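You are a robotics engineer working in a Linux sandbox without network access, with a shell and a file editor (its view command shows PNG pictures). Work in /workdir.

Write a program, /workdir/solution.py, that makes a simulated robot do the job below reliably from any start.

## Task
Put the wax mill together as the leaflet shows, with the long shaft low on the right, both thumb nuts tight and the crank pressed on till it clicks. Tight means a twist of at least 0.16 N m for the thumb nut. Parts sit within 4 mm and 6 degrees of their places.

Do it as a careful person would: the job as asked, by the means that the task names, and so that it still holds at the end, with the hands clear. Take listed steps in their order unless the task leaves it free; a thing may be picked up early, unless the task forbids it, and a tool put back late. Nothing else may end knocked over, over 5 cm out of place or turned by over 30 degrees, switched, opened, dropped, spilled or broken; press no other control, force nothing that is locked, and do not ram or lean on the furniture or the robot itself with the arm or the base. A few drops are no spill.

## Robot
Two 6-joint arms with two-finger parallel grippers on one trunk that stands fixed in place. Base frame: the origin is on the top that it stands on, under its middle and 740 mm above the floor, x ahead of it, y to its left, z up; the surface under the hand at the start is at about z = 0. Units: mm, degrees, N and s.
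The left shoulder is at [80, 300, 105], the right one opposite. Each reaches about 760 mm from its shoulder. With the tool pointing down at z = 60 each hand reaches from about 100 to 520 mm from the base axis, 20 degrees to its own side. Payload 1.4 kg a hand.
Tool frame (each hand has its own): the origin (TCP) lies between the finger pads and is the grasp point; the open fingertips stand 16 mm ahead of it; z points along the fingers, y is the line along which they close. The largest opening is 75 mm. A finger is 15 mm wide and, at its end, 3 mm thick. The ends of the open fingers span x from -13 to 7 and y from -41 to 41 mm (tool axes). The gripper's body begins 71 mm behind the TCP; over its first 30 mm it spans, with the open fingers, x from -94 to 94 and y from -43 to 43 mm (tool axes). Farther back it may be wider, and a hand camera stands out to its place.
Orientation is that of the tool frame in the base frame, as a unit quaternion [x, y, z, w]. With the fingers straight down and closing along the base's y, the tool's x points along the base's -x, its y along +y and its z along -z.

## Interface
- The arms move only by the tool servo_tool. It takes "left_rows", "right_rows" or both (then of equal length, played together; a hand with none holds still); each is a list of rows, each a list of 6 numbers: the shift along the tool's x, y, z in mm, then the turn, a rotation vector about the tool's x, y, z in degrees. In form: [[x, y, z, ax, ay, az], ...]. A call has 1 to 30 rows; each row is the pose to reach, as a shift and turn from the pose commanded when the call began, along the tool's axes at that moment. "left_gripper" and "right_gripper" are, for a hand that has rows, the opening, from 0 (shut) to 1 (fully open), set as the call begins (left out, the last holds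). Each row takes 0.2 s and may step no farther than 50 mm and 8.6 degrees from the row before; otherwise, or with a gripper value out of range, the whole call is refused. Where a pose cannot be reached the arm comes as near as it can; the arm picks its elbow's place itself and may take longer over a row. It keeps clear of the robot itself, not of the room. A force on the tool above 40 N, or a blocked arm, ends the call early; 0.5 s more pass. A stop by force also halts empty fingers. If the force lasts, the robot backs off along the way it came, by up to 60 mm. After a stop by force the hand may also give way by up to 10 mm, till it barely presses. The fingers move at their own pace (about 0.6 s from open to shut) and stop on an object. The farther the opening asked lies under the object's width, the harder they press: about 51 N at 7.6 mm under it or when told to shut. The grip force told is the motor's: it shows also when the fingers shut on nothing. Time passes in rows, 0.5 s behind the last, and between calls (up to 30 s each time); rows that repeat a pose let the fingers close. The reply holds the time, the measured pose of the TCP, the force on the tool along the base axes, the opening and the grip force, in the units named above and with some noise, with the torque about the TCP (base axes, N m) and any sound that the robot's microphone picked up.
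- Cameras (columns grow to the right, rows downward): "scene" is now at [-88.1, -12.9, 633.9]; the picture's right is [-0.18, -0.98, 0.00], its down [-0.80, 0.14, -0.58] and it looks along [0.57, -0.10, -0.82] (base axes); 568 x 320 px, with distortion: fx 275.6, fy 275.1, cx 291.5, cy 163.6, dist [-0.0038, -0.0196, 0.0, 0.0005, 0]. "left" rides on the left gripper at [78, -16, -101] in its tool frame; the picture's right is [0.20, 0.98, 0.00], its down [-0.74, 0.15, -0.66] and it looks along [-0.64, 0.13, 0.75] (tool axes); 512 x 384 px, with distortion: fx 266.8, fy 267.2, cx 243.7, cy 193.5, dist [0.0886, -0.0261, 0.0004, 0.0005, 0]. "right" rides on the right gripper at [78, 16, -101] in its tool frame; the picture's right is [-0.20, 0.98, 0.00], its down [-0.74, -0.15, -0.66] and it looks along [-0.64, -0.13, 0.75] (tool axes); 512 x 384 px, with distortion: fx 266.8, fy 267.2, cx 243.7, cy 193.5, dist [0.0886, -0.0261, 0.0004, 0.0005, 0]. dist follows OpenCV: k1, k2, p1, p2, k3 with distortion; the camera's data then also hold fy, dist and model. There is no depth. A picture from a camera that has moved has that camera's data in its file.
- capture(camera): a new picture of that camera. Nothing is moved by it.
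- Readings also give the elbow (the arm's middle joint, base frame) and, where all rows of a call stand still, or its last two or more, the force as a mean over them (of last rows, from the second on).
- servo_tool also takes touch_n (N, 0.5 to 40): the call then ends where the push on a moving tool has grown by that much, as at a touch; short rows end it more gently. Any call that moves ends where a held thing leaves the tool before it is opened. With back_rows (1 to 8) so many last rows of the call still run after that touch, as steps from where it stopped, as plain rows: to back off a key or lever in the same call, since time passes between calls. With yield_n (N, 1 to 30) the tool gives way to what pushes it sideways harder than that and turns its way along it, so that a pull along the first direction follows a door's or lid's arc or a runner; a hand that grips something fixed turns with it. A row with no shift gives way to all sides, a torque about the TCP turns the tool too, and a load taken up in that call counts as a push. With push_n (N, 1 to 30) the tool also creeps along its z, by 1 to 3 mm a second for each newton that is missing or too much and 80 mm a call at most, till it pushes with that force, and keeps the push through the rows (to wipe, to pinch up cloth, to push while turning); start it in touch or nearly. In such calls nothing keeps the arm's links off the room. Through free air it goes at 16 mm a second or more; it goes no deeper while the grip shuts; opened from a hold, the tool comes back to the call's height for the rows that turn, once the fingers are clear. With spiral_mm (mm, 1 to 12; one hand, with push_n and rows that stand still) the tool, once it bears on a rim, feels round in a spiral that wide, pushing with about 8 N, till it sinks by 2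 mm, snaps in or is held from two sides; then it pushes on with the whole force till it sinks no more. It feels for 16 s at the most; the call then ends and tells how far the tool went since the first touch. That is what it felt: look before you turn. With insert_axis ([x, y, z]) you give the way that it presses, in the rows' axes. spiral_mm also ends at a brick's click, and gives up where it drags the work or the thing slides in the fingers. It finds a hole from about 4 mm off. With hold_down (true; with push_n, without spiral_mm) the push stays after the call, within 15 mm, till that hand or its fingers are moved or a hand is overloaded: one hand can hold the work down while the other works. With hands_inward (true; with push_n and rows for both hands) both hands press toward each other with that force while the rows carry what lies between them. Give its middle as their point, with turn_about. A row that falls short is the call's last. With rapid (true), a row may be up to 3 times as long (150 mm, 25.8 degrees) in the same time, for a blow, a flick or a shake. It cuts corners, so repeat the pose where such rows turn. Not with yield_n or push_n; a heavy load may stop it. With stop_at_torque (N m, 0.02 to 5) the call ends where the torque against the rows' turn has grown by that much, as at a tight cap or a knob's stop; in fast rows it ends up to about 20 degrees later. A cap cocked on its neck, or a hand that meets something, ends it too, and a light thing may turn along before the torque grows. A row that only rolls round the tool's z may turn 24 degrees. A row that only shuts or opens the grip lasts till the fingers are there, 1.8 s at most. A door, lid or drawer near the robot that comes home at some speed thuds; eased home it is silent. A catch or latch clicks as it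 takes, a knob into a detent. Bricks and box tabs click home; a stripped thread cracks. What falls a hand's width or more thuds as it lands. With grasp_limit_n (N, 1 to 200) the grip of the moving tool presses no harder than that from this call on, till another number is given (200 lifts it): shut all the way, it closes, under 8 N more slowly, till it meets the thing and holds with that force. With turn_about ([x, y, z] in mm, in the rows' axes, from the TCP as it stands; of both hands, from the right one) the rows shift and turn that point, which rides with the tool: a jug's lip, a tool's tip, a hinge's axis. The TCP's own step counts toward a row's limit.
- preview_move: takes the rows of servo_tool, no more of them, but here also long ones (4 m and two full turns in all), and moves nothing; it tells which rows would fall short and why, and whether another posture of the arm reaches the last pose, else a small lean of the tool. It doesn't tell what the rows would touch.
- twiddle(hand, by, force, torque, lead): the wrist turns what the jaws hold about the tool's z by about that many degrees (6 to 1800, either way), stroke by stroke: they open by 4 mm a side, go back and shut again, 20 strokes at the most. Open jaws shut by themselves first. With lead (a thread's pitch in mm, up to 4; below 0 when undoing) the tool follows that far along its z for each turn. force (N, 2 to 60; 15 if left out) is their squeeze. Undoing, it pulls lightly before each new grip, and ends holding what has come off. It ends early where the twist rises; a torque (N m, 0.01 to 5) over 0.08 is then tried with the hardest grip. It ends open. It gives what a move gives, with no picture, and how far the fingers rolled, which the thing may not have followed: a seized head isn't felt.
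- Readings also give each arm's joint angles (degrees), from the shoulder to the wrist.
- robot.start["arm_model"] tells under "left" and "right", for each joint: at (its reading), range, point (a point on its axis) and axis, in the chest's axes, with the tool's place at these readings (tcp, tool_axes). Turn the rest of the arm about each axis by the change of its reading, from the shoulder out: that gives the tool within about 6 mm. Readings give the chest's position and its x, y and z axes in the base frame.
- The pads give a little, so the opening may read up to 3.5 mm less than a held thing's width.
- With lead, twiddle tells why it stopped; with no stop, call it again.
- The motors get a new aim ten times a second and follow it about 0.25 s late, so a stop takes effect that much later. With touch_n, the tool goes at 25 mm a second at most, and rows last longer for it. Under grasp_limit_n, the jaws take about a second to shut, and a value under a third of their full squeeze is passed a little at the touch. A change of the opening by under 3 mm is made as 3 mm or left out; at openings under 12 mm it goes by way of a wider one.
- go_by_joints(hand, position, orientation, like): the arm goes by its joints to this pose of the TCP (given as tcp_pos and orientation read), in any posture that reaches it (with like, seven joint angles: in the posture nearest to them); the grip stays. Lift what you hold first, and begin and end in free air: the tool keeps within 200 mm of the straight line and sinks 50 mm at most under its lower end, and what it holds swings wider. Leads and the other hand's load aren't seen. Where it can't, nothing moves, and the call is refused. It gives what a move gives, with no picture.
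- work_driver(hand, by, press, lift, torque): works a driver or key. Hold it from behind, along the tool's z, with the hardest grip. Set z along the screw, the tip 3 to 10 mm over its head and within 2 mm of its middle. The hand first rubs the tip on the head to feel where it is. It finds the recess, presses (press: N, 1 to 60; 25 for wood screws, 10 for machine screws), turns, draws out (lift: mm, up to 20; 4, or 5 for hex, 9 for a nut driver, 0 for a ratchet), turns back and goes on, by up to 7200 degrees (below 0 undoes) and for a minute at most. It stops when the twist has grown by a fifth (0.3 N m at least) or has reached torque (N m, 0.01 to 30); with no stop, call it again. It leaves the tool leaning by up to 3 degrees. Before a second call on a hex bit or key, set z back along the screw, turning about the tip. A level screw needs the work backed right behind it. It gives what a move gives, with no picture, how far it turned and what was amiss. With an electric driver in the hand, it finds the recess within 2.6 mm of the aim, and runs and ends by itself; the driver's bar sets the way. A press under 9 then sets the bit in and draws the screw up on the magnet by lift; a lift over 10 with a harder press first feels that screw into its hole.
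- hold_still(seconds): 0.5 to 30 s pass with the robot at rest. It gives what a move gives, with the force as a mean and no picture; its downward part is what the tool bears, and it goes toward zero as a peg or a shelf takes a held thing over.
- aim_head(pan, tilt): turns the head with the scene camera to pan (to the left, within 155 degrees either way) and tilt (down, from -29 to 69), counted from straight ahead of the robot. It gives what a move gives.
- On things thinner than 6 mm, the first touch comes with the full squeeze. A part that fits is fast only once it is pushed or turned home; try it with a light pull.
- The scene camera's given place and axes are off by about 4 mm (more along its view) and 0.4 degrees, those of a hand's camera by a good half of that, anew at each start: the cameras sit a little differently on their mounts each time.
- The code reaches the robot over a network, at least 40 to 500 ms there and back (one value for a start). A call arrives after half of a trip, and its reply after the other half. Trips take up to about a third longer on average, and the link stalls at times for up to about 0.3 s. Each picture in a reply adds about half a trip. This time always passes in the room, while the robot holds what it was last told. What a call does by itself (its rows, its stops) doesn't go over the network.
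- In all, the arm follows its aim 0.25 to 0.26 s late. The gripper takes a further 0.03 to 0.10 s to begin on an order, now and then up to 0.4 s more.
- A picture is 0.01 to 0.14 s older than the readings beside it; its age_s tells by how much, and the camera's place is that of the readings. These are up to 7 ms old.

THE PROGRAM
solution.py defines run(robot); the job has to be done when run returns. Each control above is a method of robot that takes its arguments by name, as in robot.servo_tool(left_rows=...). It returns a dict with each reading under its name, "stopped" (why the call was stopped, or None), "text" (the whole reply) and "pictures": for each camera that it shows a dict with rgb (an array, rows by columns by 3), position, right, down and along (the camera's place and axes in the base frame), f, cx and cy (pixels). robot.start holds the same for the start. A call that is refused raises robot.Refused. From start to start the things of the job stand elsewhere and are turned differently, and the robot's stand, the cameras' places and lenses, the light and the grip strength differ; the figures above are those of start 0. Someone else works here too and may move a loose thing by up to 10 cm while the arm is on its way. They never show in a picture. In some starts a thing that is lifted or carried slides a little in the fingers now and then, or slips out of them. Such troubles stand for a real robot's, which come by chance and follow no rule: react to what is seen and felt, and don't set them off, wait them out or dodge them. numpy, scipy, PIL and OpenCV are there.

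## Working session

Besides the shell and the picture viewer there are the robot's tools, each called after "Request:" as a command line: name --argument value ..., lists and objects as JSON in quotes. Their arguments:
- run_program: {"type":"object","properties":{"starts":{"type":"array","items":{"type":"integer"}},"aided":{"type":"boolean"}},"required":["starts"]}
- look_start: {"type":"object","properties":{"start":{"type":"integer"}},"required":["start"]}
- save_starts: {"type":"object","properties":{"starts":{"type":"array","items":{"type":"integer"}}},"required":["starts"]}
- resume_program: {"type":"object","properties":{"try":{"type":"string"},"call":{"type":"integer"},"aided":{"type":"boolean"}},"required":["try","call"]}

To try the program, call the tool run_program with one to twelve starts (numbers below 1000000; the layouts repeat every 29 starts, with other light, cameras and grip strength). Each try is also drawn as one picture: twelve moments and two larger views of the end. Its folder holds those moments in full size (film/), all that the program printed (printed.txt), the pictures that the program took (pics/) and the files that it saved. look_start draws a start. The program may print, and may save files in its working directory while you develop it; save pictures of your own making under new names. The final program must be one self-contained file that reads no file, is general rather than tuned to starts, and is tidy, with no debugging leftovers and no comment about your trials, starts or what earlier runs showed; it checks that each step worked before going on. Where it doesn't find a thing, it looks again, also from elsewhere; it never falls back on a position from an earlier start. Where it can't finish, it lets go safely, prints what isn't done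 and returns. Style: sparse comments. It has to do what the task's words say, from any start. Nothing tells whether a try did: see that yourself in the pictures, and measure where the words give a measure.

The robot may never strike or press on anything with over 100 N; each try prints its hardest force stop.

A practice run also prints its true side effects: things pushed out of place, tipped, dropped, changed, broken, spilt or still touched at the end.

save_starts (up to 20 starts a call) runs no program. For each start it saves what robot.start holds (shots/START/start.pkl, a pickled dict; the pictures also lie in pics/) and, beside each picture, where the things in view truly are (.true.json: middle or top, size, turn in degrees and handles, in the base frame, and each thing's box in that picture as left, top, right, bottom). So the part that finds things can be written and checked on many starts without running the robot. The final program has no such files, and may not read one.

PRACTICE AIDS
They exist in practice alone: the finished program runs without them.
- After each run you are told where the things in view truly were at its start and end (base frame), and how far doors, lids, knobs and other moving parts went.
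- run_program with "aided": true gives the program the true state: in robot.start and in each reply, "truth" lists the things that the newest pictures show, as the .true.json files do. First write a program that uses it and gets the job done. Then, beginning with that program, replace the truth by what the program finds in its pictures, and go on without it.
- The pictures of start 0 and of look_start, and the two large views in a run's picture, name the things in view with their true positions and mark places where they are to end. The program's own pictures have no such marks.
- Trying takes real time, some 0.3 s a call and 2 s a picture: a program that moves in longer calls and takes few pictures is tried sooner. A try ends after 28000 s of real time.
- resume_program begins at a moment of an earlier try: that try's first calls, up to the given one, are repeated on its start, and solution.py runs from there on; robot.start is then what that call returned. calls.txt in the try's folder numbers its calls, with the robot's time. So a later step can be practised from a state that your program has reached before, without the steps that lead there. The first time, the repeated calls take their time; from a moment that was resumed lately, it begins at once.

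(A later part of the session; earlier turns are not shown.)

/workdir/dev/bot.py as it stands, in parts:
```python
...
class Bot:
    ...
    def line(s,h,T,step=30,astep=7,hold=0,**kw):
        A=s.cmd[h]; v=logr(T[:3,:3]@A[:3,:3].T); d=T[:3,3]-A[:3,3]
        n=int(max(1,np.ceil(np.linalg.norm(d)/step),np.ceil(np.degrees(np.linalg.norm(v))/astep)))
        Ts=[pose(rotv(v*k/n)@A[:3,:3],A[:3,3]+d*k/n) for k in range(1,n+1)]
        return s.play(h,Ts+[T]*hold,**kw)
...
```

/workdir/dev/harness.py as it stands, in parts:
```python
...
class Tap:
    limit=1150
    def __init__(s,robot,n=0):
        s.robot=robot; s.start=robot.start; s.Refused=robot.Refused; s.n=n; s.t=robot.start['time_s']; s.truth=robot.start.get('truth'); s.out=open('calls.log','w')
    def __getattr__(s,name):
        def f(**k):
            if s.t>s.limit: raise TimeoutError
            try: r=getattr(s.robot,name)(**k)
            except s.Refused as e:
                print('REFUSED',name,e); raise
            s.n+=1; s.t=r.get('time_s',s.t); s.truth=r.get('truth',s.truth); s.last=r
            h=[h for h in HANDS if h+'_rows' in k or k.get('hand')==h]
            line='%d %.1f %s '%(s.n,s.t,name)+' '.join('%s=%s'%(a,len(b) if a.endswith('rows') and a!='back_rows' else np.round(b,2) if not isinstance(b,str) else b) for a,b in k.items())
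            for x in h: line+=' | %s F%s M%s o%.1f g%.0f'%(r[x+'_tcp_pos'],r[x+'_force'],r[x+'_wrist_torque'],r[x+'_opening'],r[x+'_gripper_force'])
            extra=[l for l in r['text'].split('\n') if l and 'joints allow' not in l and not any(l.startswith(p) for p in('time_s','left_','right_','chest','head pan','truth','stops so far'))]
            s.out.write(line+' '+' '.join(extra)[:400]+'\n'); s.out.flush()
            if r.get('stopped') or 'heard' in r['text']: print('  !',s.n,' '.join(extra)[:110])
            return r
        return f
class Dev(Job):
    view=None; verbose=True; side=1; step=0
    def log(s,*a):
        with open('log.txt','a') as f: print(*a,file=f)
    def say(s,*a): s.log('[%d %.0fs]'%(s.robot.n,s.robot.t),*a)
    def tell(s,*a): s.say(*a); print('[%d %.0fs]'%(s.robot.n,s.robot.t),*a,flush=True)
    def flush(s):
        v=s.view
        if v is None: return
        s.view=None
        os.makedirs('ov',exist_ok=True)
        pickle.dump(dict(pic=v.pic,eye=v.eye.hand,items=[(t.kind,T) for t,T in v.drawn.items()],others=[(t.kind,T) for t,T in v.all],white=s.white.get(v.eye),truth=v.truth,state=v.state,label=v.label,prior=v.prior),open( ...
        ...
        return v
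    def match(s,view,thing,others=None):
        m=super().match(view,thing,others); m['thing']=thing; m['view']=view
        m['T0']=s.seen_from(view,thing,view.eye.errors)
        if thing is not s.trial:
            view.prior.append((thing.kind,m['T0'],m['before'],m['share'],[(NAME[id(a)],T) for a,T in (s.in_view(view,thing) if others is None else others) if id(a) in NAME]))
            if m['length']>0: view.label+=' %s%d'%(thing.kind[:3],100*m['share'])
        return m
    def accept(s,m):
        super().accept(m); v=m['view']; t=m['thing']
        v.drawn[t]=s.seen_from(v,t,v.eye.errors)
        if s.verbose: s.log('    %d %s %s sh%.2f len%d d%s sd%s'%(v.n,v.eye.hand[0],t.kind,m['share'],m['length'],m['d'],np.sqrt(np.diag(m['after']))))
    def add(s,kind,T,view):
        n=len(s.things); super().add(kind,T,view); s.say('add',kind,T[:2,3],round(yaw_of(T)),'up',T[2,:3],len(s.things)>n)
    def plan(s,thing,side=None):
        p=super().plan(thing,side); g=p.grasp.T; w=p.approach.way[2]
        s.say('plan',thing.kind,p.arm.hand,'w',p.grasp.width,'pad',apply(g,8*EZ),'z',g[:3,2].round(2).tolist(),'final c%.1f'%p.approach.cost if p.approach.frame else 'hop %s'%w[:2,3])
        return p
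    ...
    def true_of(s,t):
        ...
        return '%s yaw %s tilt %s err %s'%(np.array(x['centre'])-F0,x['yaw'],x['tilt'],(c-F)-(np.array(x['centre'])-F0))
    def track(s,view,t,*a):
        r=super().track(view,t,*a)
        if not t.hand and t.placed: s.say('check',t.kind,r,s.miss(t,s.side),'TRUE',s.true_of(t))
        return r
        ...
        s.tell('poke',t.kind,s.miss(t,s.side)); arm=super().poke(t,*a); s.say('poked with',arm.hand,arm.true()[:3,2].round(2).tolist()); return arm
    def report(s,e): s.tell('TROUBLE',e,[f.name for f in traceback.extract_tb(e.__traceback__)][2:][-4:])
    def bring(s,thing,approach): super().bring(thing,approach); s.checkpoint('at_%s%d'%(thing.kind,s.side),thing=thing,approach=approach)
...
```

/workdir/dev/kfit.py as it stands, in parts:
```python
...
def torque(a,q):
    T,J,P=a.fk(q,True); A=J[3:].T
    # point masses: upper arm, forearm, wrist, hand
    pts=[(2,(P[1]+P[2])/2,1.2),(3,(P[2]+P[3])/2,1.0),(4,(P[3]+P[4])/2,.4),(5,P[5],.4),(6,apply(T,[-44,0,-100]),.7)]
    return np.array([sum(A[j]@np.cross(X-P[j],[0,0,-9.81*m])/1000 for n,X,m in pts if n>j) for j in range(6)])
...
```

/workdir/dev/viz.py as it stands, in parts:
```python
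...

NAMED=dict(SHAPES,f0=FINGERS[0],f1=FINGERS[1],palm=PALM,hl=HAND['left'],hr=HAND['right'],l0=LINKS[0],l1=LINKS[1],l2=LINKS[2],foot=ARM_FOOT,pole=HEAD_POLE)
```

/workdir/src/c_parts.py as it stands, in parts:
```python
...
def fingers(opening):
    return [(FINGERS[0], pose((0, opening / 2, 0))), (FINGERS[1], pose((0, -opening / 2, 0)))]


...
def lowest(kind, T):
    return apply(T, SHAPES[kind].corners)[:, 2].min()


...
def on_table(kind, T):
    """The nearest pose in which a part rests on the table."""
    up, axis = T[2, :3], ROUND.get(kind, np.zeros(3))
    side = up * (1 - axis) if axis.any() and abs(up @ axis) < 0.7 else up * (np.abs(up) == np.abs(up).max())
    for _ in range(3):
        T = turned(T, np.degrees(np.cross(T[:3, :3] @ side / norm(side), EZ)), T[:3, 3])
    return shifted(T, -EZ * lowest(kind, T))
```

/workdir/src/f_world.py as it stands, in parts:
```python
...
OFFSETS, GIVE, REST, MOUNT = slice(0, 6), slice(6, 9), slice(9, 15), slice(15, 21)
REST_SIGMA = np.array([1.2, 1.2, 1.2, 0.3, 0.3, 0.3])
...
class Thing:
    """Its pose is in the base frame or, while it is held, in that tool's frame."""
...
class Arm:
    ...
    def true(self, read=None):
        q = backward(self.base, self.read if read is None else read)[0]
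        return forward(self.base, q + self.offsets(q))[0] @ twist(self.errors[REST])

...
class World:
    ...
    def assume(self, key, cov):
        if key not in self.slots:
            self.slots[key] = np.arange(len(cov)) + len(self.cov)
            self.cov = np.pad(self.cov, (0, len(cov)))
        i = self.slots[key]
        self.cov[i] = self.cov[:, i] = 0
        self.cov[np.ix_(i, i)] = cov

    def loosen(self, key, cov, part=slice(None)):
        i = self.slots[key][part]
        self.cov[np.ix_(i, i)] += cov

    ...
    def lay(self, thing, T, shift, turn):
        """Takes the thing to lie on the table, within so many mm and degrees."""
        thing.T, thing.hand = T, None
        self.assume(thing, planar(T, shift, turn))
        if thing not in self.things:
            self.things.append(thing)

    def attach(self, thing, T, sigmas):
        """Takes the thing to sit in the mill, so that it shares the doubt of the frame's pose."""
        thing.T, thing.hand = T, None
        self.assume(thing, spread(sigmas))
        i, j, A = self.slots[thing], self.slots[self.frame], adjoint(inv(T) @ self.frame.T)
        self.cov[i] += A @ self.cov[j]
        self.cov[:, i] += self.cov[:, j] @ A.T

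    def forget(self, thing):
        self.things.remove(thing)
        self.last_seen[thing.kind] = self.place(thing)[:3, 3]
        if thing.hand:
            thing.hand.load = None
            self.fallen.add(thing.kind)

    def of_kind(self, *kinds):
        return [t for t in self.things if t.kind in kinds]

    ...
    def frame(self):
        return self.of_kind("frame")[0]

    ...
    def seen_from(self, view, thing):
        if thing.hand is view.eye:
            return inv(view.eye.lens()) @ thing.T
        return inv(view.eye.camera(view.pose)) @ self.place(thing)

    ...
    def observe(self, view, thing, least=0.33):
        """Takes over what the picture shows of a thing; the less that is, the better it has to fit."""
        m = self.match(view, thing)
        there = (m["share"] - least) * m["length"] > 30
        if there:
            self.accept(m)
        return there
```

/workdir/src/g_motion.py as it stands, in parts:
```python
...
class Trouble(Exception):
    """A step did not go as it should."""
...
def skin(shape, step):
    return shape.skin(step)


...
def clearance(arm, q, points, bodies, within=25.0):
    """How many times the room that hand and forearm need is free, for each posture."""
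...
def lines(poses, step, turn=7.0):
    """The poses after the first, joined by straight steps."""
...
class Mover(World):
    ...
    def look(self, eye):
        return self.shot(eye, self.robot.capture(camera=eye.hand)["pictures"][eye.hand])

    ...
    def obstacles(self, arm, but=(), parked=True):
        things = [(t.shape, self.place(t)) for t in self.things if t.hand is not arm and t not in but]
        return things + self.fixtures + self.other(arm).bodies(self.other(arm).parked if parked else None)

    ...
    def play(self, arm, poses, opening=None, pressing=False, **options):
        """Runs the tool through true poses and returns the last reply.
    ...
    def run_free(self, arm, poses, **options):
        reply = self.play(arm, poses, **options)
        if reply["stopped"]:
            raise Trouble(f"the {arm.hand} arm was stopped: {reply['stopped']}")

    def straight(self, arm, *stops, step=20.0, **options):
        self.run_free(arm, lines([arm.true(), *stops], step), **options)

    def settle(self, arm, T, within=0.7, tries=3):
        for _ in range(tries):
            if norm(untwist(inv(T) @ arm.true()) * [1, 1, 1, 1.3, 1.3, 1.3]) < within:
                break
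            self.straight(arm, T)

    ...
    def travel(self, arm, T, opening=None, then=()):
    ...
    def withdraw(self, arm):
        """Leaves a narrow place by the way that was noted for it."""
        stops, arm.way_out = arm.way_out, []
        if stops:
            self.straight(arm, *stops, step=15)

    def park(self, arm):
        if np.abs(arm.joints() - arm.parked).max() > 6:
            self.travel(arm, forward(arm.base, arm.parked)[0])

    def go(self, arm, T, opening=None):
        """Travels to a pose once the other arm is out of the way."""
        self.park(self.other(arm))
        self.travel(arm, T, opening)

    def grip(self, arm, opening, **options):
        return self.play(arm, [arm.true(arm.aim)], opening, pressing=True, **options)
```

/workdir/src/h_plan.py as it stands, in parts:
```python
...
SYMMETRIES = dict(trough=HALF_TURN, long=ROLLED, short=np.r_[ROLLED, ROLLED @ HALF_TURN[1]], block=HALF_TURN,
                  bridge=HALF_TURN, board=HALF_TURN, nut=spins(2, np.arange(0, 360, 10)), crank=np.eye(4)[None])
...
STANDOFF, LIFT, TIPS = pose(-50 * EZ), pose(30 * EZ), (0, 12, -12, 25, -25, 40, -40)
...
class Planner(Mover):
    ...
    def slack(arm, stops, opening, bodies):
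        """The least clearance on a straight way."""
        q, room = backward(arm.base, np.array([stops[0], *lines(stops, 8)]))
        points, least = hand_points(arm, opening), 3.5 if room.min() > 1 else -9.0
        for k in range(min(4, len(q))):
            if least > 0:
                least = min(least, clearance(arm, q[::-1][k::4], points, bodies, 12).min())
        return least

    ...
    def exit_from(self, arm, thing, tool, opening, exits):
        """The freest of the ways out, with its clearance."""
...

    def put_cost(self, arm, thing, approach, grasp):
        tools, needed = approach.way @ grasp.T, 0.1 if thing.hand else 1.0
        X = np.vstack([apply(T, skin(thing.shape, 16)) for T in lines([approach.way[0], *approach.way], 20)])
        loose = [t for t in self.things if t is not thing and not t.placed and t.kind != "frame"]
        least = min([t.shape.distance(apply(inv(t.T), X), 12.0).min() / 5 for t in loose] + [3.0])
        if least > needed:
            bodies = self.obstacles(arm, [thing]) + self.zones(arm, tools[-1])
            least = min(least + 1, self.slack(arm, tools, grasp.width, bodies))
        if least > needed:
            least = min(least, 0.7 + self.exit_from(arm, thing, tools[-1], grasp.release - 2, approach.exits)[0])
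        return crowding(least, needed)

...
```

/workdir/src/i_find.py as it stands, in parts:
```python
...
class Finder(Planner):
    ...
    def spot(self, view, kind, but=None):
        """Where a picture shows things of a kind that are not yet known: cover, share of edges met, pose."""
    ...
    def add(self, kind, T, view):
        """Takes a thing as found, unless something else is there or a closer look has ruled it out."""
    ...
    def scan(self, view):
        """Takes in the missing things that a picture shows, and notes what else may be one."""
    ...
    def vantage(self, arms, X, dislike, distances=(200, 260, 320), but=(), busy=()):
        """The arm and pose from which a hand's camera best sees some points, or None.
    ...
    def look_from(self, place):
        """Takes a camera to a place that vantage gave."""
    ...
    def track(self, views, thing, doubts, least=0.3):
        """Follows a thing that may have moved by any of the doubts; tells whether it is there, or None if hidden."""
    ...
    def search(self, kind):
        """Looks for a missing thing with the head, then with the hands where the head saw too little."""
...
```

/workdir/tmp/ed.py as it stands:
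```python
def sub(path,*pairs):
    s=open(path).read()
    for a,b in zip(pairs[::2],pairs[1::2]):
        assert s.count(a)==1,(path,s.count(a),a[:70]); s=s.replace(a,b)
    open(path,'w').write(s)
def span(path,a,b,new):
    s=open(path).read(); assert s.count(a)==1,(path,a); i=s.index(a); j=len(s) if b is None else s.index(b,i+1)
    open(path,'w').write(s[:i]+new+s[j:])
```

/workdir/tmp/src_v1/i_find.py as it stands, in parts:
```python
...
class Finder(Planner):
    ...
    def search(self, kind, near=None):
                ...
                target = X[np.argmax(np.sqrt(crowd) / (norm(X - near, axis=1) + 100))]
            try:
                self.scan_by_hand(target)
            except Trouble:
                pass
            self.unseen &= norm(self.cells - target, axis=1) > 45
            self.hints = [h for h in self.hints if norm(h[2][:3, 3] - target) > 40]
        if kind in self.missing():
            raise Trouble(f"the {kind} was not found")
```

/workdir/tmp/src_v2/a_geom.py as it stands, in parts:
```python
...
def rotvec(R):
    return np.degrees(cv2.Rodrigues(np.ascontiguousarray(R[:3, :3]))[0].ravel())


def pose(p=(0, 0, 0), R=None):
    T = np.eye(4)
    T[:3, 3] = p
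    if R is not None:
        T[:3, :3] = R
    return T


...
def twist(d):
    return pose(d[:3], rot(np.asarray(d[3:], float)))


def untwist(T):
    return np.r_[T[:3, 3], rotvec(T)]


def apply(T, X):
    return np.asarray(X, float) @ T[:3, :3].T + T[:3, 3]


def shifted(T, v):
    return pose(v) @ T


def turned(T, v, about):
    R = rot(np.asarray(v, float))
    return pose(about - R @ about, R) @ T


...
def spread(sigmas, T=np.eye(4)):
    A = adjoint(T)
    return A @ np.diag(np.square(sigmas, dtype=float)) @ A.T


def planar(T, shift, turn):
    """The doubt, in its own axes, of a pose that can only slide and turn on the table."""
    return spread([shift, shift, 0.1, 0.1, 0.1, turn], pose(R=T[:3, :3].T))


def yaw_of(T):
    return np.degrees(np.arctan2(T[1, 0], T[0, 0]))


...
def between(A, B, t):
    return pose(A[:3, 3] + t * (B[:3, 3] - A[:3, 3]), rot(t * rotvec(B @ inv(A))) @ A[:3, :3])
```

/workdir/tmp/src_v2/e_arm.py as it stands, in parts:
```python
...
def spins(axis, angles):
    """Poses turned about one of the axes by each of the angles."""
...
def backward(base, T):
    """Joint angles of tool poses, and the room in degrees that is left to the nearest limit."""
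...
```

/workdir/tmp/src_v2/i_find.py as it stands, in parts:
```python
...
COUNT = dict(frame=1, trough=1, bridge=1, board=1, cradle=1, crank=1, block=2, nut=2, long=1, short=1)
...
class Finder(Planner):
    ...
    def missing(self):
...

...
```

```bash
cd /workdir; cat > src/j_hands.py <<'E'
from i_find import *


# ---------------------------------------------------------------- taking and leaving parts

# How far a part may have moved in the fingers (across, between them, downward) or in the mill: hardly, a little, much.
SLIPS = [(0.3, 0.1, 0.3, 0.2, 0.5, 0.2), (1.5, 0.5, 3, 1.2, 5, 1.2), (3, 1, 9, 2.5, 14, 2.5)]
SHAKES = [spread([shift] * 3 + [turn] * 3) for shift, turn in ((0.5, 0.6), (2.5, 4), (6, 9))]
HARDEST = 200


def sample_points(thing, T, count=8):
    X = skin(thing.shape, 12)
    return apply(T, X[np.linspace(0, len(X) - 1, count).astype(int)])


class Handler(Finder):
    def calibrate(self, arm):
        """Learns the arm's errors from the frame, seen from several sides, and the camera's from the fingers."""
        tips, seen = Thing("tips", np.eye(4)), 0
        tips.hand = arm
        self.assume(tips, spread([0.4, 0.4, 0.4, 0.1, 0.1, 0.1]))
        for x, y, z in ((0.6, 0.5, -0.6), (0.1, 0.75, -0.65), (0.8, 0.2, -0.55), (0.4, 0.4, -0.8), (0.5, 0.7, -0.5)):
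            place = self.vantage([arm], apply(self.frame.T, [(0, 0, 90)]),
                                 lambda along: 8 * norm(along - (x, -arm.side * y, z), axis=1), (260, 300), [self.frame])
            view = self.look_from(place)
            m = self.match(view, tips, [])
            if m["share"] > 0.33:
                self.accept(m)
            seen += self.observe(view, self.frame)
            self.scan(view)
            if seen == 3:
                break
        if seen < 2:
            self.forget(self.frame)
            raise Trouble(f"the {arm.hand} camera does not show the frame where it should be")

    def look_at_mill(self, arm):
        """Pictures by a hand and, if it keeps watch, by the other one."""
        views = [self.look(eye) for eye in (arm, self.other(arm)) if eye is arm or eye.watching]
        for view in views:
            for thing in [self.frame] + [t for t in self.of_kind("bridge") if t.fitted]:
                self.observe(view, thing)
        return views

    def confirm(self, arm, thing):
        """Looks at a part that is to be taken and follows it if it lies elsewhere."""
        view = self.look_at_mill(arm)[0]
        if lowest(thing.kind, thing.T) > 4:
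            found = self.track([view], thing, SHAKES[:2 if thing.kind in IN_CRADLE else 3]) is not False
        else:
            self.loosen(thing, planar(thing.T, 0.5, 1))
            m = self.match(view, thing)
            rivals = [(share, T) for cover, share, T in self.spot(view, thing.kind, thing)
                      if cover > 0.4 and norm(T[:3, 3] - thing.T[:3, 3]) < 130]
            share, T = min(rivals, key=lambda r: norm(r[1][:3, 3] - thing.T[:3, 3]), default=(0, None))
            if share > m["share"] + 0.05:
                self.lay(thing, T, 4, 5)
                m = self.match(view, thing)
            if found := m["share"] > 0.3:
                self.accept(m)
        if not found:
            self.refuted.append((thing.kind, thing.T[:3, 3]))
            self.forget(thing)
            raise Trouble(f"the {thing.kind} is not where it was")

    def stays(self, arm, thing, turn, within):
        """Whether a look shows a part so near to its known pose that the planned grasp still serves."""
        before = thing.T @ turn
        self.confirm(arm, thing)
        change = untwist(inv(before) @ thing.T @ turn)
        return norm(change[:3]) < within and norm(change[3:]) < 15

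    def pick(self, thing, side):
        for _ in range(4):
            plan = thing.plan = self.plan(thing, side)
            arm, grasp, turn = plan.arm, plan.grasp, inv(thing.T) @ plan.picked
            self.attempt = arm, plan.picked @ grasp.T
            self.go(arm, plan.picked @ grasp.T @ STANDOFF, grasp.opening)
            if self.stays(arm, thing, turn, 15):
                tool = thing.T @ turn @ grasp.T
                arm.way_out = [tool @ STANDOFF]
                self.straight(arm, tool @ pose(-14 * EZ), tool @ pose(-1.5 * EZ), step=14)
                if self.stays(arm, thing, turn, 6):
                    self.settle(arm, thing.T @ turn @ grasp.T, 1.5, 1)
                    self.close_on(arm, thing, turn, grasp)
                    self.attempt = None
                    return
                self.withdraw(arm)
        raise Trouble(f"the {thing.kind} did not stay put")

    def close_on(self, arm, thing, turn, grasp):
        self.grip(arm, 0, grasp_limit_n=HARDEST)
        if not max(grasp.width - 4.5, 0.4) < arm.opening < grasp.width + 3:
            self.grip(arm, grasp.opening)
            self.fallen.add(thing.kind)
            self.loosen(thing, planar(thing.T, 4, 8))
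            raise Trouble(f"the fingers did not close on the {thing.kind}")
        off = untwist(inv(arm.true()) @ thing.T @ turn @ grasp.T) * [1, 0, 1, 0, 1, 0]
        thing.T, thing.hand, thing.grasp, arm.load = twist(off) @ inv(grasp.T), arm, grasp, thing
        self.assume(thing, spread([1.5, 0.5, 1.5, 1, 2, 1], inv(thing.T)))
        arm.way_out = [LIFT @ arm.true()]
        self.withdraw(arm)
        self.inspect(arm)

    def inspect(self, arm, pressing=False):
        """Looks at the mill and at what a hand holds."""
        thing, tool = arm.load, arm.true()
        pads = inv(thing.T) @ pose(8 * EZ, rot(EY * np.degrees(np.arctan2(-tool[2, 0], -tool[2, 2]))))
        doubts = [spread(sigmas, pads) + spread([0, 0, 0, 0, 1.5 * sigmas[4] * (thing.kind == "crank"), 0],
                                                pose(HANDLE_X * EX)) for sigmas in SLIPS]
        self.loosen(arm, np.diag(REST_SIGMA ** 2) * (1 if pressing else 0.1), REST)
        if self.track(self.look_at_mill(arm), thing, doubts, 0.18) is False and not pressing:
            self.fallen.add(thing.kind)
            raise Trouble(f"the {thing.kind} is no longer held as it was")

    def carry(self, thing, T, step=12.0):
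        self.straight(thing.hand, T @ inv(thing.T), step=step)

    def align(self, thing, approach, k, within=0.7):
        """Brings a held part to one of the poses on its way, by sight."""
        for tries in range(6):
            self.inspect(thing.hand)
            held = dataclasses.replace(thing.grasp, T=inv(thing.T))
            slid = norm(apply(thing.T @ thing.grasp.T, 8 * EZ) - 8 * EZ) > 12
            if slid or not np.isfinite(self.put_cost(thing.hand, thing, approach, held, -1)):
                raise Trouble(f"the {thing.kind} has slid in the fingers")
            miss = norm(untwist(inv(approach.way[k]) @ self.place(thing)) * [1, 1, 1, 0.5, 0.5, 0.5])
            if miss < within + 0.25 * tries:
                return
            self.carry(thing, approach.way[k])
        raise Trouble(f"the {thing.kind} could not be lined up")

    def post_watch(self, thing, approach):
        """Has the other hand's camera watch a held part, since that hides the mill from its own."""
        arm, other, tools = thing.hand, self.other(thing.hand), approach.way @ inv(thing.T)
        leaving = self.exit_from(arm, thing, tools[2], thing.grasp.release - 2, approach.exits)[1]
        own = (tools[1] @ arm.mount)[:3, 2]
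        place = self.vantage([other], np.vstack([sample_points(thing, T, 6) for T in approach.way[1:3]]),
                             lambda along: 4 * np.abs(along @ own) + 3 * np.abs(along[:, 2] + 0.55),
                             busy=backward(arm.base, np.array([tools[1], *tools, *leaving]))[0])
        if place:
            try:
                self.travel(*place, 75)
                other.watching = True
            except Trouble:
                other.shunned.append(place[1])
                if not arm.load:
                    raise
                self.park(other)

    def bring(self, thing, approach):
        """Takes a held part to where it is about to touch."""
        arm, first = thing.hand, approach.way[0] @ inv(thing.T)
        self.attempt = arm, approach.way[2] @ inv(thing.T)
        if norm((self.place(thing) - approach.way[1])[:2, 3]) < 20 and self.slack(
                arm, [arm.true(), first], arm.opening, self.obstacles(arm)) > 0.5:
            self.straight(arm, first, step=15)
        else:
            self.go(arm, first)
        self.post_watch(thing, approach)
        self.align(thing, approach, 0, 1.5 if thing.kind == "trough" else 3)
        arm.way_out = [arm.true()]
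        self.carry(thing, approach.way[1])
        self.align(thing, approach, 1)
        arm.way_out.insert(0, arm.true())

    def press(self, arm, *stops, step=5.0, **options):
        """Leads the tool through poses, as far as it will go."""
        return self.play(arm, lines([arm.true(arm.aim), *stops], step), pressing=True, **options)

    def relax(self, arm):
        self.press(arm, arm.true(between(arm.read, arm.aim, 0.15)))

    def loose_hold(self, thing):
        """Notes that a part no longer moves with the hand."""
        arm, T = thing.hand, self.place(thing)
        arm.load = None
        self.attach(thing, T, [1] * 6)

    def let_go(self, thing, exits):
        arm = thing.hand
        self.loose_hold(thing)
        self.leave(arm, thing, exits)

    def leave(self, arm, thing, exits):
        self.relax(arm)
        arm.way_out = self.exit_from(arm, thing, arm.true(), thing.grasp.release - 2, exits)[1]
        self.grip(arm, thing.grasp.release)
        self.withdraw(arm)

    def lay_down(self, thing, approach):
        arm = thing.hand
        self.attempt = arm, approach.way[2] @ inv(thing.T)
        self.go(arm, approach.way[0] @ inv(thing.T))
        self.inspect(arm, True)
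        arm.way_out = [arm.true()]
        self.press(arm, shifted(arm.true(), -EZ * (lowest(thing.kind, self.place(thing)) + 3)), touch_n=20)
        self.let_go(thing, approach.exits)
        self.lay(thing, on_table(thing.kind, thing.T), 4, 5)
        self.attempt = None
E
cat > src/k_job.py <<'E'
from j_hands import *


# ---------------------------------------------------------------- the job

STEPS = [("trough", 1), ("long", 1), ("short", 1), ("block", 1), ("block", -1), ("bridge", 1),
         ("nut", 1), ("nut", -1), ("board", 1), ("crank", 1)]
STROKE, THREAD_PITCH, TIGHT = 100, 1.25, 0.25
FEATHER_GRIP, LIGHT_GRIP, FIRM_GRIP = 8, 15, 35


def seat(kind, side):
    """Where a part belongs in the mill."""
    at = dict(trough=(0, 0, BASE_TOP), long=(0, 0, SHAFT_Z), short=(0, 0, SHAFT_Z + 44),
              block=(0, side * CHEEK_Y, BLOCK_Z), bridge=(0, 0, BRIDGE_Z), board=(PIN_X, 0, BRACKET_TOP),
              nut=(side * STUD_X, side * CHEEK_Y, NUT_Z), crank=(0, SHOULDER_Y, SHAFT_Z))
    return pose(at[kind], rot(EY * 90 * (kind == "crank")))


class Job(Handler):
    def survey(self):
        self.search("frame")
        if not self.of_kind("frame"):
            raise Trouble("the frame was not found")
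        for arm in self.arms:
            self.calibrate(arm)
        self.find_all()

    def find_all(self):
        for kind in COUNT:
            if kind in self.missing():
                self.search(kind)

    def miss(self, thing, side):
        """A part's shift and turn from its seat, in the mill's axes."""
        S, P = seat(thing.kind, side), inv(self.frame.T) @ self.place(thing)
        if thing.kind in (*ROUND, "crank"):
            axis = ROUND.get(thing.kind, EY)
            return np.r_[(P - S)[:3, 3], np.degrees(np.cross(axis, P[:3, :3] @ axis))]
        return min((untwist(inv(S) @ P @ turn) for turn in SYMMETRIES[thing.kind]), key=lambda d: norm(d[3:]))

    def sits(self, thing, side):
        miss = self.miss(thing, side) / (1 + 0.25 * thing.refits)
        if thing.kind in (*IN_CRADLE, "crank"):
            miss[1] /= 2
        return norm(miss[:3]) < 3.3 and norm(miss[3:]) < 4.5

    def look_from_afar(self, thing):
        """Looks at a part in the mill from a good place; tells whether it is there, or None if it is hidden."""
        place = self.vantage(self.arms, sample_points(thing, thing.T), lambda along: 3 * np.abs(along[:, 2] + 0.55),
                             (170, 220, 270), [thing])
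        if place:
            view = self.look_from(place)
            self.observe(view, self.frame)
            return self.track([view], thing, SHAKES)

    def choose(self, kind, side):
        """A part of a kind that is not yet fitted; one that was lost over its seat is sought there first."""
        home = self.frame.T @ seat(kind, side)
        if kind in self.missing() and norm((self.last_seen.get(kind, np.zeros(3)) - home[:3, 3])[:2]) < 40:
            thing = Thing(kind, home)
            self.attach(thing, home, [1] * 6)
            if self.look_from_afar(thing):
                self.things.append(thing)
                thing.placed = self.sits(thing, side) and kind not in ("nut", "crank")
        if all(t.fitted for t in self.of_kind(kind)):
            self.search(kind)
        loose = [t for t in self.of_kind(kind) if not t.fitted]
        if not loose:
            raise Trouble(f"the {kind} was not found")
        return max(loose, key=lambda t: (lowest(kind, t.T) > 4, side * t.T[1, 3]))

    def fetch(self, thing, side):
        """Takes a part so that it can be fitted, laying it down in between where that is needed."""
        for _ in range(6):
            self.pick(thing, side)
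            thing.plan = self.plan(thing, side)
            if thing.plan.approach.frame:
                return thing.plan.approach
            self.lay_down(thing, thing.plan.approach)
        raise Trouble(f"the {thing.kind} could not be taken the right way")

    # ------------------------------------------------------------ parts that are set in

    def shortfall(self, thing, approach):
        return (approach.way[2] - self.place(thing))[:3, 3] @ approach.direction

    def nudge(self, thing, approach, advance):
        """Moves the command on along the way, and against what the part is seen to be off its line."""
        arm, P, goal, way = thing.hand, self.place(thing), approach.way[2], approach.direction
        off = (goal - P)[:3, 3] - way * self.shortfall(thing, approach)
        turn = np.degrees(np.cross(P[:3, 1], goal[:3, 1])) if thing.kind == "crank" else rotvec(goal @ inv(P))
        aim = shifted(turned(arm.true(arm.aim), 0.8 * turn, P[:3, 3]), 0.5 * off + advance * way)
        stopped = self.press(arm, aim, aim, step=max(3, advance / 4))["stopped"]
        self.inspect(arm, True)
        return stopped

    def lower(self, thing, approach):
        """Leads a part along the last stretch, by short steps while it may catch on a rim; tells what is left."""
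        arm, length = thing.hand, norm((approach.way[2] - approach.way[1])[:3, 3])
        left, stalls = self.shortfall(thing, approach), 0
        for _ in range(12):
            if left < 1.2 or stalls > (0 if left < 2.5 else 2):
                break
            step = min(left + 2.5 + 2 * stalls, 6.5 if length - left < 8 else 11 if stalls else 30)
            self.nudge(thing, approach, step - (arm.true(arm.aim) - arm.true())[:3, 3] @ approach.direction)
            before, left = left, self.shortfall(thing, approach)
            stalls = stalls + 1 if before - left < 1.5 else 0
        return left

    def feel_round(self, thing, approach):
        arm = thing.hand
        self.grip(arm, None, push_n=8, spiral_mm=4, insert_axis=(approach.direction @ arm.true()[:3, :3]).tolist())
        arm.aim = arm.read
        self.inspect(arm, True)

    def insert(self, thing, approach, short=3.0):
        for attempt in range(4):
            left = self.lower(thing, approach)
            if left > short and attempt % 2:
                self.feel_round(thing, approach)
                left = self.lower(thing, approach)
            if left <= short:
                return
            self.press(thing.hand, pose(-2 * approach.direction) @ approach.way[1] @ inv(thing.T))
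            self.align(thing, approach, 1)
        raise Trouble(f"the {thing.kind} did not go in")

    def set_in(self, thing, approach):
        self.insert(thing, approach)
        thing.placed = True
        self.let_go(thing, approach.exits)

    def check_seat(self, thing, side, arm):
        """Makes sure that a part which was let go sits in its place."""
        self.attach(thing, self.frame.T @ pose(EY * self.miss(thing, side)[1]) @ seat(thing.kind, side), [1] * 6)
        seen = arm and self.track(self.look_at_mill(arm), thing, SHAKES)
        if not (seen and self.sits(thing, side)):
            seen = self.look_from_afar(thing)
        if seen is False:
            self.fallen.add(thing.kind)
            self.forget(thing)
        if seen is False or not self.sits(thing, side):
            thing.placed, thing.refits = False, thing.refits + 1
            raise Trouble(f"the {thing.kind} does not sit in its place")

    # ------------------------------------------------------------ nuts

    def stroke(self, thing, height, first, last):
        """The tool's poses as it turns a nut at a height from one angle to another."""
        start = thing.plan.approach.stops[2].copy()
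        start[2, 3] = height
        angles = np.linspace(first, last, int(abs(last - first) / 8) + 2)
        return self.frame.T @ start @ spins(2, -angles) @ (inv(thing.T) if thing.hand else thing.grasp.T)

    def stroke_angle(self, thing):
        return -yaw_of(thing.plan.arm.true() @ inv(self.stroke(thing, NUT_Z, 0, 0)[0]))

    def start_nut(self, thing, approach):
        """Turns a nut onto its stud and keeps hold of it until a light pull shows that the thread has caught."""
        arm = thing.hand
        for _ in range(4):
            self.press(arm, self.stroke(thing, STUD_TOP - 3, 0, 0)[0], step=2)
            self.play(arm, self.stroke(thing, STUD_TOP - 3, 0, STROKE), pressing=True)
            self.inspect(arm, True)
            if self.caught(thing):
                thing.placed = True
                return self.loose_hold(thing)
            self.play(arm, self.stroke(thing, STUD_TOP + 4, STROKE, 0))
            self.align(thing, approach, 1)
        raise Trouble("the nut did not catch the thread")

    def caught(self, thing):
        arm, low = thing.hand, thing.hand.true()
        self.press(arm, pose(7 * EZ) @ low)
        if arm.true()[2, 3] - low[2, 3] < 3.5:
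            self.press(arm, low)
            return True
        return False

    def tighten(self, thing, side, arm):
        """Runs a nut down in a light grip, then turns it in a firm one until two strokes in a row meet the torque."""
        home = self.frame.T @ seat("nut", side)
        self.attach(thing, pose(EZ * max(self.miss(thing, side)[2], 0)) @ home, [0.3, 0.3, 1, 0.2, 0.2, 0.1])
        if not arm:
            arm = thing.plan.arm
            self.go(arm, self.stroke(thing, thing.T[2, 3], 0, 0)[0] @ STANDOFF, thing.grasp.opening)
            self.look_at_mill(arm)
            self.straight(arm, self.stroke(thing, thing.T[2, 3], 0, 0)[0], step=12)
            self.settle(arm, self.stroke(thing, thing.T[2, 3], 0, 0)[0], 1.2)
        stops = 0
        for count in range(45):
            above = max(self.miss(thing, side)[2], 0)
            self.reach_back(arm, thing, NUT_Z + above, count % 3 == 0)
            firm = above < 1.5 or count > 18
            self.grip(arm, 0, grasp_limit_n=HARDEST if count > 30 else FIRM_GRIP if firm else LIGHT_GRIP)
            if abs(arm.opening - thing.grasp.width) > 4:
                self.grip(arm, 44)
                self.fallen.add("nut")
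                self.forget(thing)
                raise Trouble("the nut is not on its stud")
            stopped = self.turn_nut(arm, thing, NUT_Z + above - 0.5, firm) and above < 3
            stops = stops + 1 if stopped and (not stops or self.stroke_angle(thing) < 50) else int(stopped)
            if stops == 2:
                return self.leave(arm, thing, thing.plan.approach.exits)
        raise Trouble("the nut did not get tight")

    def reach_back(self, arm, thing, height, look):
        arm.way_out = [arm.true() @ STANDOFF]
        self.run_free(arm, [arm.true(between(arm.read, arm.aim, 0.5))] * 3
                      + list(self.stroke(thing, height, self.stroke_angle(thing), 0)), opening=44, pressing=True)
        arm.way_out = [arm.true() @ STANDOFF]
        if look:
            self.track(self.look_at_mill(arm), thing, [spread([0.1, 0.1, 1, 0.1, 0.1, 0])])

    def turn_nut(self, arm, thing, height, firm):
        """One stroke; tells whether the torque stopped it."""
        reply = self.play(arm, self.stroke(thing, height, 0, STROKE)[1:], pressing=True,
                          **dict(stop_at_torque=TIGHT) if firm else {})
        thing.T = shifted(thing.T, -EZ * THREAD_PITCH * self.stroke_angle(thing) / 360 * (height > NUT_Z - 0.5))
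        return bool(reply["stopped"]) and "twist" in reply["stopped"]

    # ------------------------------------------------------------ crank

    def press_on(self, thing, approach):
        """Slips the crank onto the shaft and pushes, keeping it straight, until it is heard to click."""
        arm, self.clicks = thing.hand, 0
        self.insert(thing, approach, 9)
        for _ in range(22):
            if self.clicks or self.nudge(thing, approach, 4):
                break
        self.relax(arm)
        if not self.clicks:
            raise Trouble("the crank did not click")
        self.inspect(arm, True)
        thing.placed = True
        self.loose_hold(thing)
        self.wind_down(arm, thing)
        self.leave(arm, thing, approach.exits)

    def wind_down(self, arm, thing):
        """Turns the crank by its handle, which rolls in a light grip, until it hangs."""
        arm.way_out = [arm.true() @ STANDOFF]
        for _ in range(3):
            P, tool = thing.T, arm.true(between(arm.read, arm.aim, 0.5))
            spin, back = np.degrees(np.arctan2(P[0, 0], -P[2, 0])), -EY * np.clip(self.miss(thing, 1)[1], 0, 3)
            if abs(spin) < 3:
                return
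            handle, shares = apply(P, (HANDLE_X, -50, 0)), np.linspace(0, 1, int(abs(spin) / 7) + 2)
            ways = ([shifted(turned(tool, EY * roll * s, handle),
                             apply(turned(pose(back * s), EY * spin * s, P[:3, 3]), handle) - handle) for s in shares]
                    for roll in sorted(range(-90, 91, 10), key=lambda roll: abs(roll - spin / 2)))
            bodies = self.obstacles(arm, [thing])
            way = next((w for w in ways if self.slack(arm, [*w, w[-1] @ STANDOFF], 34, bodies) > 1.5), None)
            if not way:
                return
            self.park(self.other(arm))
            self.grip(arm, 0, grasp_limit_n=FEATHER_GRIP)
            self.play(arm, way, pressing=True)
            arm.way_out = [arm.true() @ STANDOFF]
            self.grip(arm, thing.grasp.release)
            thing.T = turned(pose(back) @ P, EY * spin, P[:3, 3])
            self.track(self.look_at_mill(arm), thing, [spread([0.3, 2, 0.3, 0.3, turn, 0.3]) for turn in (3, 12)])

    # ------------------------------------------------------------ the order of work

    def fit(self, kind, side):
        begin = dict(nut=self.start_nut, crank=self.press_on).get(kind, self.set_in)
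        complete = self.tighten if kind == "nut" else self.check_seat
        thing, arm = self.choose(kind, side), None
        if not thing.placed:
            approach = self.fetch(thing, side)
            arm = thing.hand
            self.bring(thing, approach)
            begin(thing, approach)
        complete(thing, side, arm)
        self.attach(thing, thing.T, [0.7] * 6)
        thing.fitted = True

    def recover(self):
        """Gets both hands free and into the open."""
        for arm in self.arms:
            if not arm.load and arm.squeeze > 3 and arm.opening > 1:
                self.grip(arm, arm.opening + 12)
            try:
                self.withdraw(arm)
            except Trouble:
                if thing := arm.load:
                    approach = thing.plan.approach
                    thing.placed = bool(approach.frame) and norm((self.place(thing) - approach.way[2])[:3, 3]) < 12
                    self.let_go(thing, [None])
            if arm.load:
                self.lay_down(arm.load, self.plan(arm.load, 1, stopover=True).approach)

    def persist(self, step, *arguments):
        """Tries a step until it works, shunning what failed; now and then the loose parts are sought anew."""
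        for attempt in range(10):
            self.attempt = None
            try:
                self.recover()
                if attempt % 4 == 3 and arguments:
                    for thing in [t for t in self.things if t.kind in TAKEN and lowest(t.kind, t.T) < 4]:
                        self.forget(thing)
                    self.find_all()
                step(*arguments)
                return True
            except (Trouble, np.linalg.LinAlgError) as trouble:
                self.report(trouble)
                if self.attempt:
                    self.attempt[0].shunned.append(self.attempt[1])
        return False

    def report(self, trouble):
        print(f"Trying again: {trouble}.")

    def work(self):
        done = 0
        if self.persist(self.survey):
            while done < len(STEPS) and self.persist(self.fit, *STEPS[done]):
                done += 1
        self.persist(lambda: [self.park(arm) for arm in self.arms])
        print("Not done: " + ", ".join(kind for kind, _ in STEPS[done:]) if STEPS[done:] else "The mill is assembled.")


TAKEN = {kind for kind, _ in STEPS}


def run(robot):
    Job(robot).work()
E
grep -h "stopped" runs/015_start{7,2}/calls.log | grep -v "force on the tool" | head -2 | cut -c150-420
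cat > tmp/t.py <<'E'
from ed import *
sub('src/h_plan.py','''    def put_cost(self, arm, thing, approach, grasp):
        tools, needed = approach.way @ grasp.T, 0.1 if thing.hand else 1.0
''','''    def put_cost(self, arm, thing, approach, grasp, needed=None):
        tools, needed = approach.way @ grasp.T, needed or (0.1 if thing.hand else 1.0)
''',
'''            if least > 0:
                least = min(least, clearance(''','''            if least > -1:
                least = min(least, clearance(''')
H='dev/harness.py'
span(H,'    def flush(s):','    def match(','''    def flush(s,keep=0):
        s.views=s.views or []
        while len(s.views)>keep:
            v=s.views.pop(0); os.makedirs('ov',exist_ok=True)
            pickle.dump(dict(pic=v.pic,eye=v.eye.hand,items=[(t.kind,T) for t,T in v.drawn.items()],others=[(t.kind,T) for t,T in v.all],white=s.white.get(v.eye),truth=v.truth,state=v.state,label=v.label,prior=v.prior),open('ov/%04d.pkl'%v.n,'wb'))
    def shot(s,eye,picture):
        s.flush(1); v=super().shot(eye,picture); v.drawn={}; v.truth=s.robot.truth; v.n=s.robot.n; v.pic=picture; v.label=''; v.prior=[]; s.views.append(v)
        v.state=pickle.dumps({k:x for k,x in s.__dict__.items() if k not in('robot','views')})
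        v.all=[(t,s.seen_from(v,t)) for t in s.things]
        return v
''')
sub(H,'view=None; verbose','views=None; tracking=False; verbose',
'''s.seen_from(view,thing,view.eye.errors)
        if thing is not s.trial:''','''s.seen_from(view,thing)
        if thing is not s.trial and m['length']>0:''',
'''        v.drawn[t]=s.seen_from(v,t,v.eye.errors)
        if s.verbose:''','''        v.drawn[t]=s.seen_from(v,t)
        if s.verbose and not s.tracking:''',
'''    def plan(s,thing,side=None):
        p=super().plan(thing,side);''','''    def plan(s,thing,side,**k):
        p=super().plan(thing,side,**k);''',
'limit=1150','limit=2200')
span(H,'    def track(s,view','    def report(','''    def track(s,views,t,*a):
        s.tracking=True; T0=t.T; r=super().track(views,t,*a); s.tracking=False
        for v in views:
            if r: v.drawn[t]=s.seen_from(v,t)
        s.log('    %d track %s %s'%(s.robot.n,t.kind,r),*['%s:%s'%(v.eye.hand[0],'/'.join('%d'%(100*p[3]) for p in v.prior if p[0]==t.kind)) for v in views],'moved',untwist(inv(T0)@t.T))
        if not t.hand and t.placed: s.say('check',t.kind,r,s.miss(t,s.side),'TRUE',s.true_of(t))
        return r
    def post_watch(s,t,ap):
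        super().post_watch(t,ap); o=s.other(t.hand); C=o.true()@o.mount
        s.say('watch',o.watching,o.hand,C[:3,3]-s.frame.T[:3,3],C[:3,2].round(2).tolist())
        if not o.watching: s.tell('no watcher for',t.kind)
    def turn_nut(s,arm,t,height,firm):
        r=super().turn_nut(arm,t,height,firm); d=arm.true()[:3,3]-t.T[:3,3]; M=arm.torque[2]+np.cross(d,arm.force)[2]/1000
        (s.tell if r else s.say)('stroke h%.1f firm %d angle %.0f M %.2f g%.0f'%(height,firm,s.stroke_angle(t),M,arm.squeeze),r); return r
    def wind_down(s,arm,t):
        ang=lambda:round(np.degrees(np.arctan2(t.T[0,0],-t.T[2,0])))
        a=ang(); super().wind_down(arm,t); s.tell('wound',a,'->',ang())
''')
sub(H,'''if r.get('stopped') or 'heard' in r['text']: print''','''if (r.get('stopped') and 'stop_at_torque' not in k) or 'heard' in r['text']: print''')
sub('dev/viz.py','pole=HEAD_POLE)','pole=HEAD_POLE,zone=FOOT_ZONE)')
E
./py tmp/t.py; cat tmp/dryall.sh
```

```text
hand): the torque grew by the amount asked; the commanded pose is now the measured one
ft hand): the torque grew by the amount asked; the commanded pose is now the measured one
for n in $@; do ./py tmp/dry.py "[$n]" | grep -v "torque\|made up\|poke crank"; grep "plan.*hop\|plan board\|plan crank\|poked" tmp/dry/log.txt | cut -d' ' -f3- | awk 'NR%2==0 || /hop|poked/' | cut -c1-150; done
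```

```bash
cd /workdir; ls; ls src dev tmp | head -120; wc -l src/*.py dev/harness.py
```

```text
dev
pics
py
runs
shots
solution.py
src
start0
tmp
dev:
__pycache__
bot.py
dims.py
exp1.py
exp2.py
exp3.py
fake.py
harness.py
kfit.py
kin.py
layout.py
par.py
viz.py

src:
__pycache__
a_geom.py
b_shape.py
c_parts.py
d_vision.py
e_arm.py
f_world.py
g_motion.py
h_plan.py
i_find.py
j_hands.py
k_job.py

tmp:
__pycache__
a.png
b.png
bun.py
cams.pkl
crop.py
cstat.py
dry
dry.py
dry2.py
dryall.sh
ed.py
fk.py
frame.pkl
hm.py
log.pkl
m.py
mont.py
o1.txt
o2.txt
ov.py
ovs.py
pairs.pkl
parts.pkl
rect.py
self.npy
show.sh
sr.py
src_v1
src_v2
t.py
t10.py
t2.py
t3.py
t4.py
t5.py
t6.py
t7.py
t8.py
t9.py
tri.py
z.py
   101 src/a_geom.py
   100 src/b_shape.py
   145 src/c_parts.py
   203 src/d_vision.py
    53 src/e_arm.py
   229 src/f_world.py
   190 src/g_motion.py
   323 src/h_plan.py
   236 src/i_find.py
   201 src/j_hands.py
   329 src/k_job.py
   141 dev/harness.py
  2251 total
```

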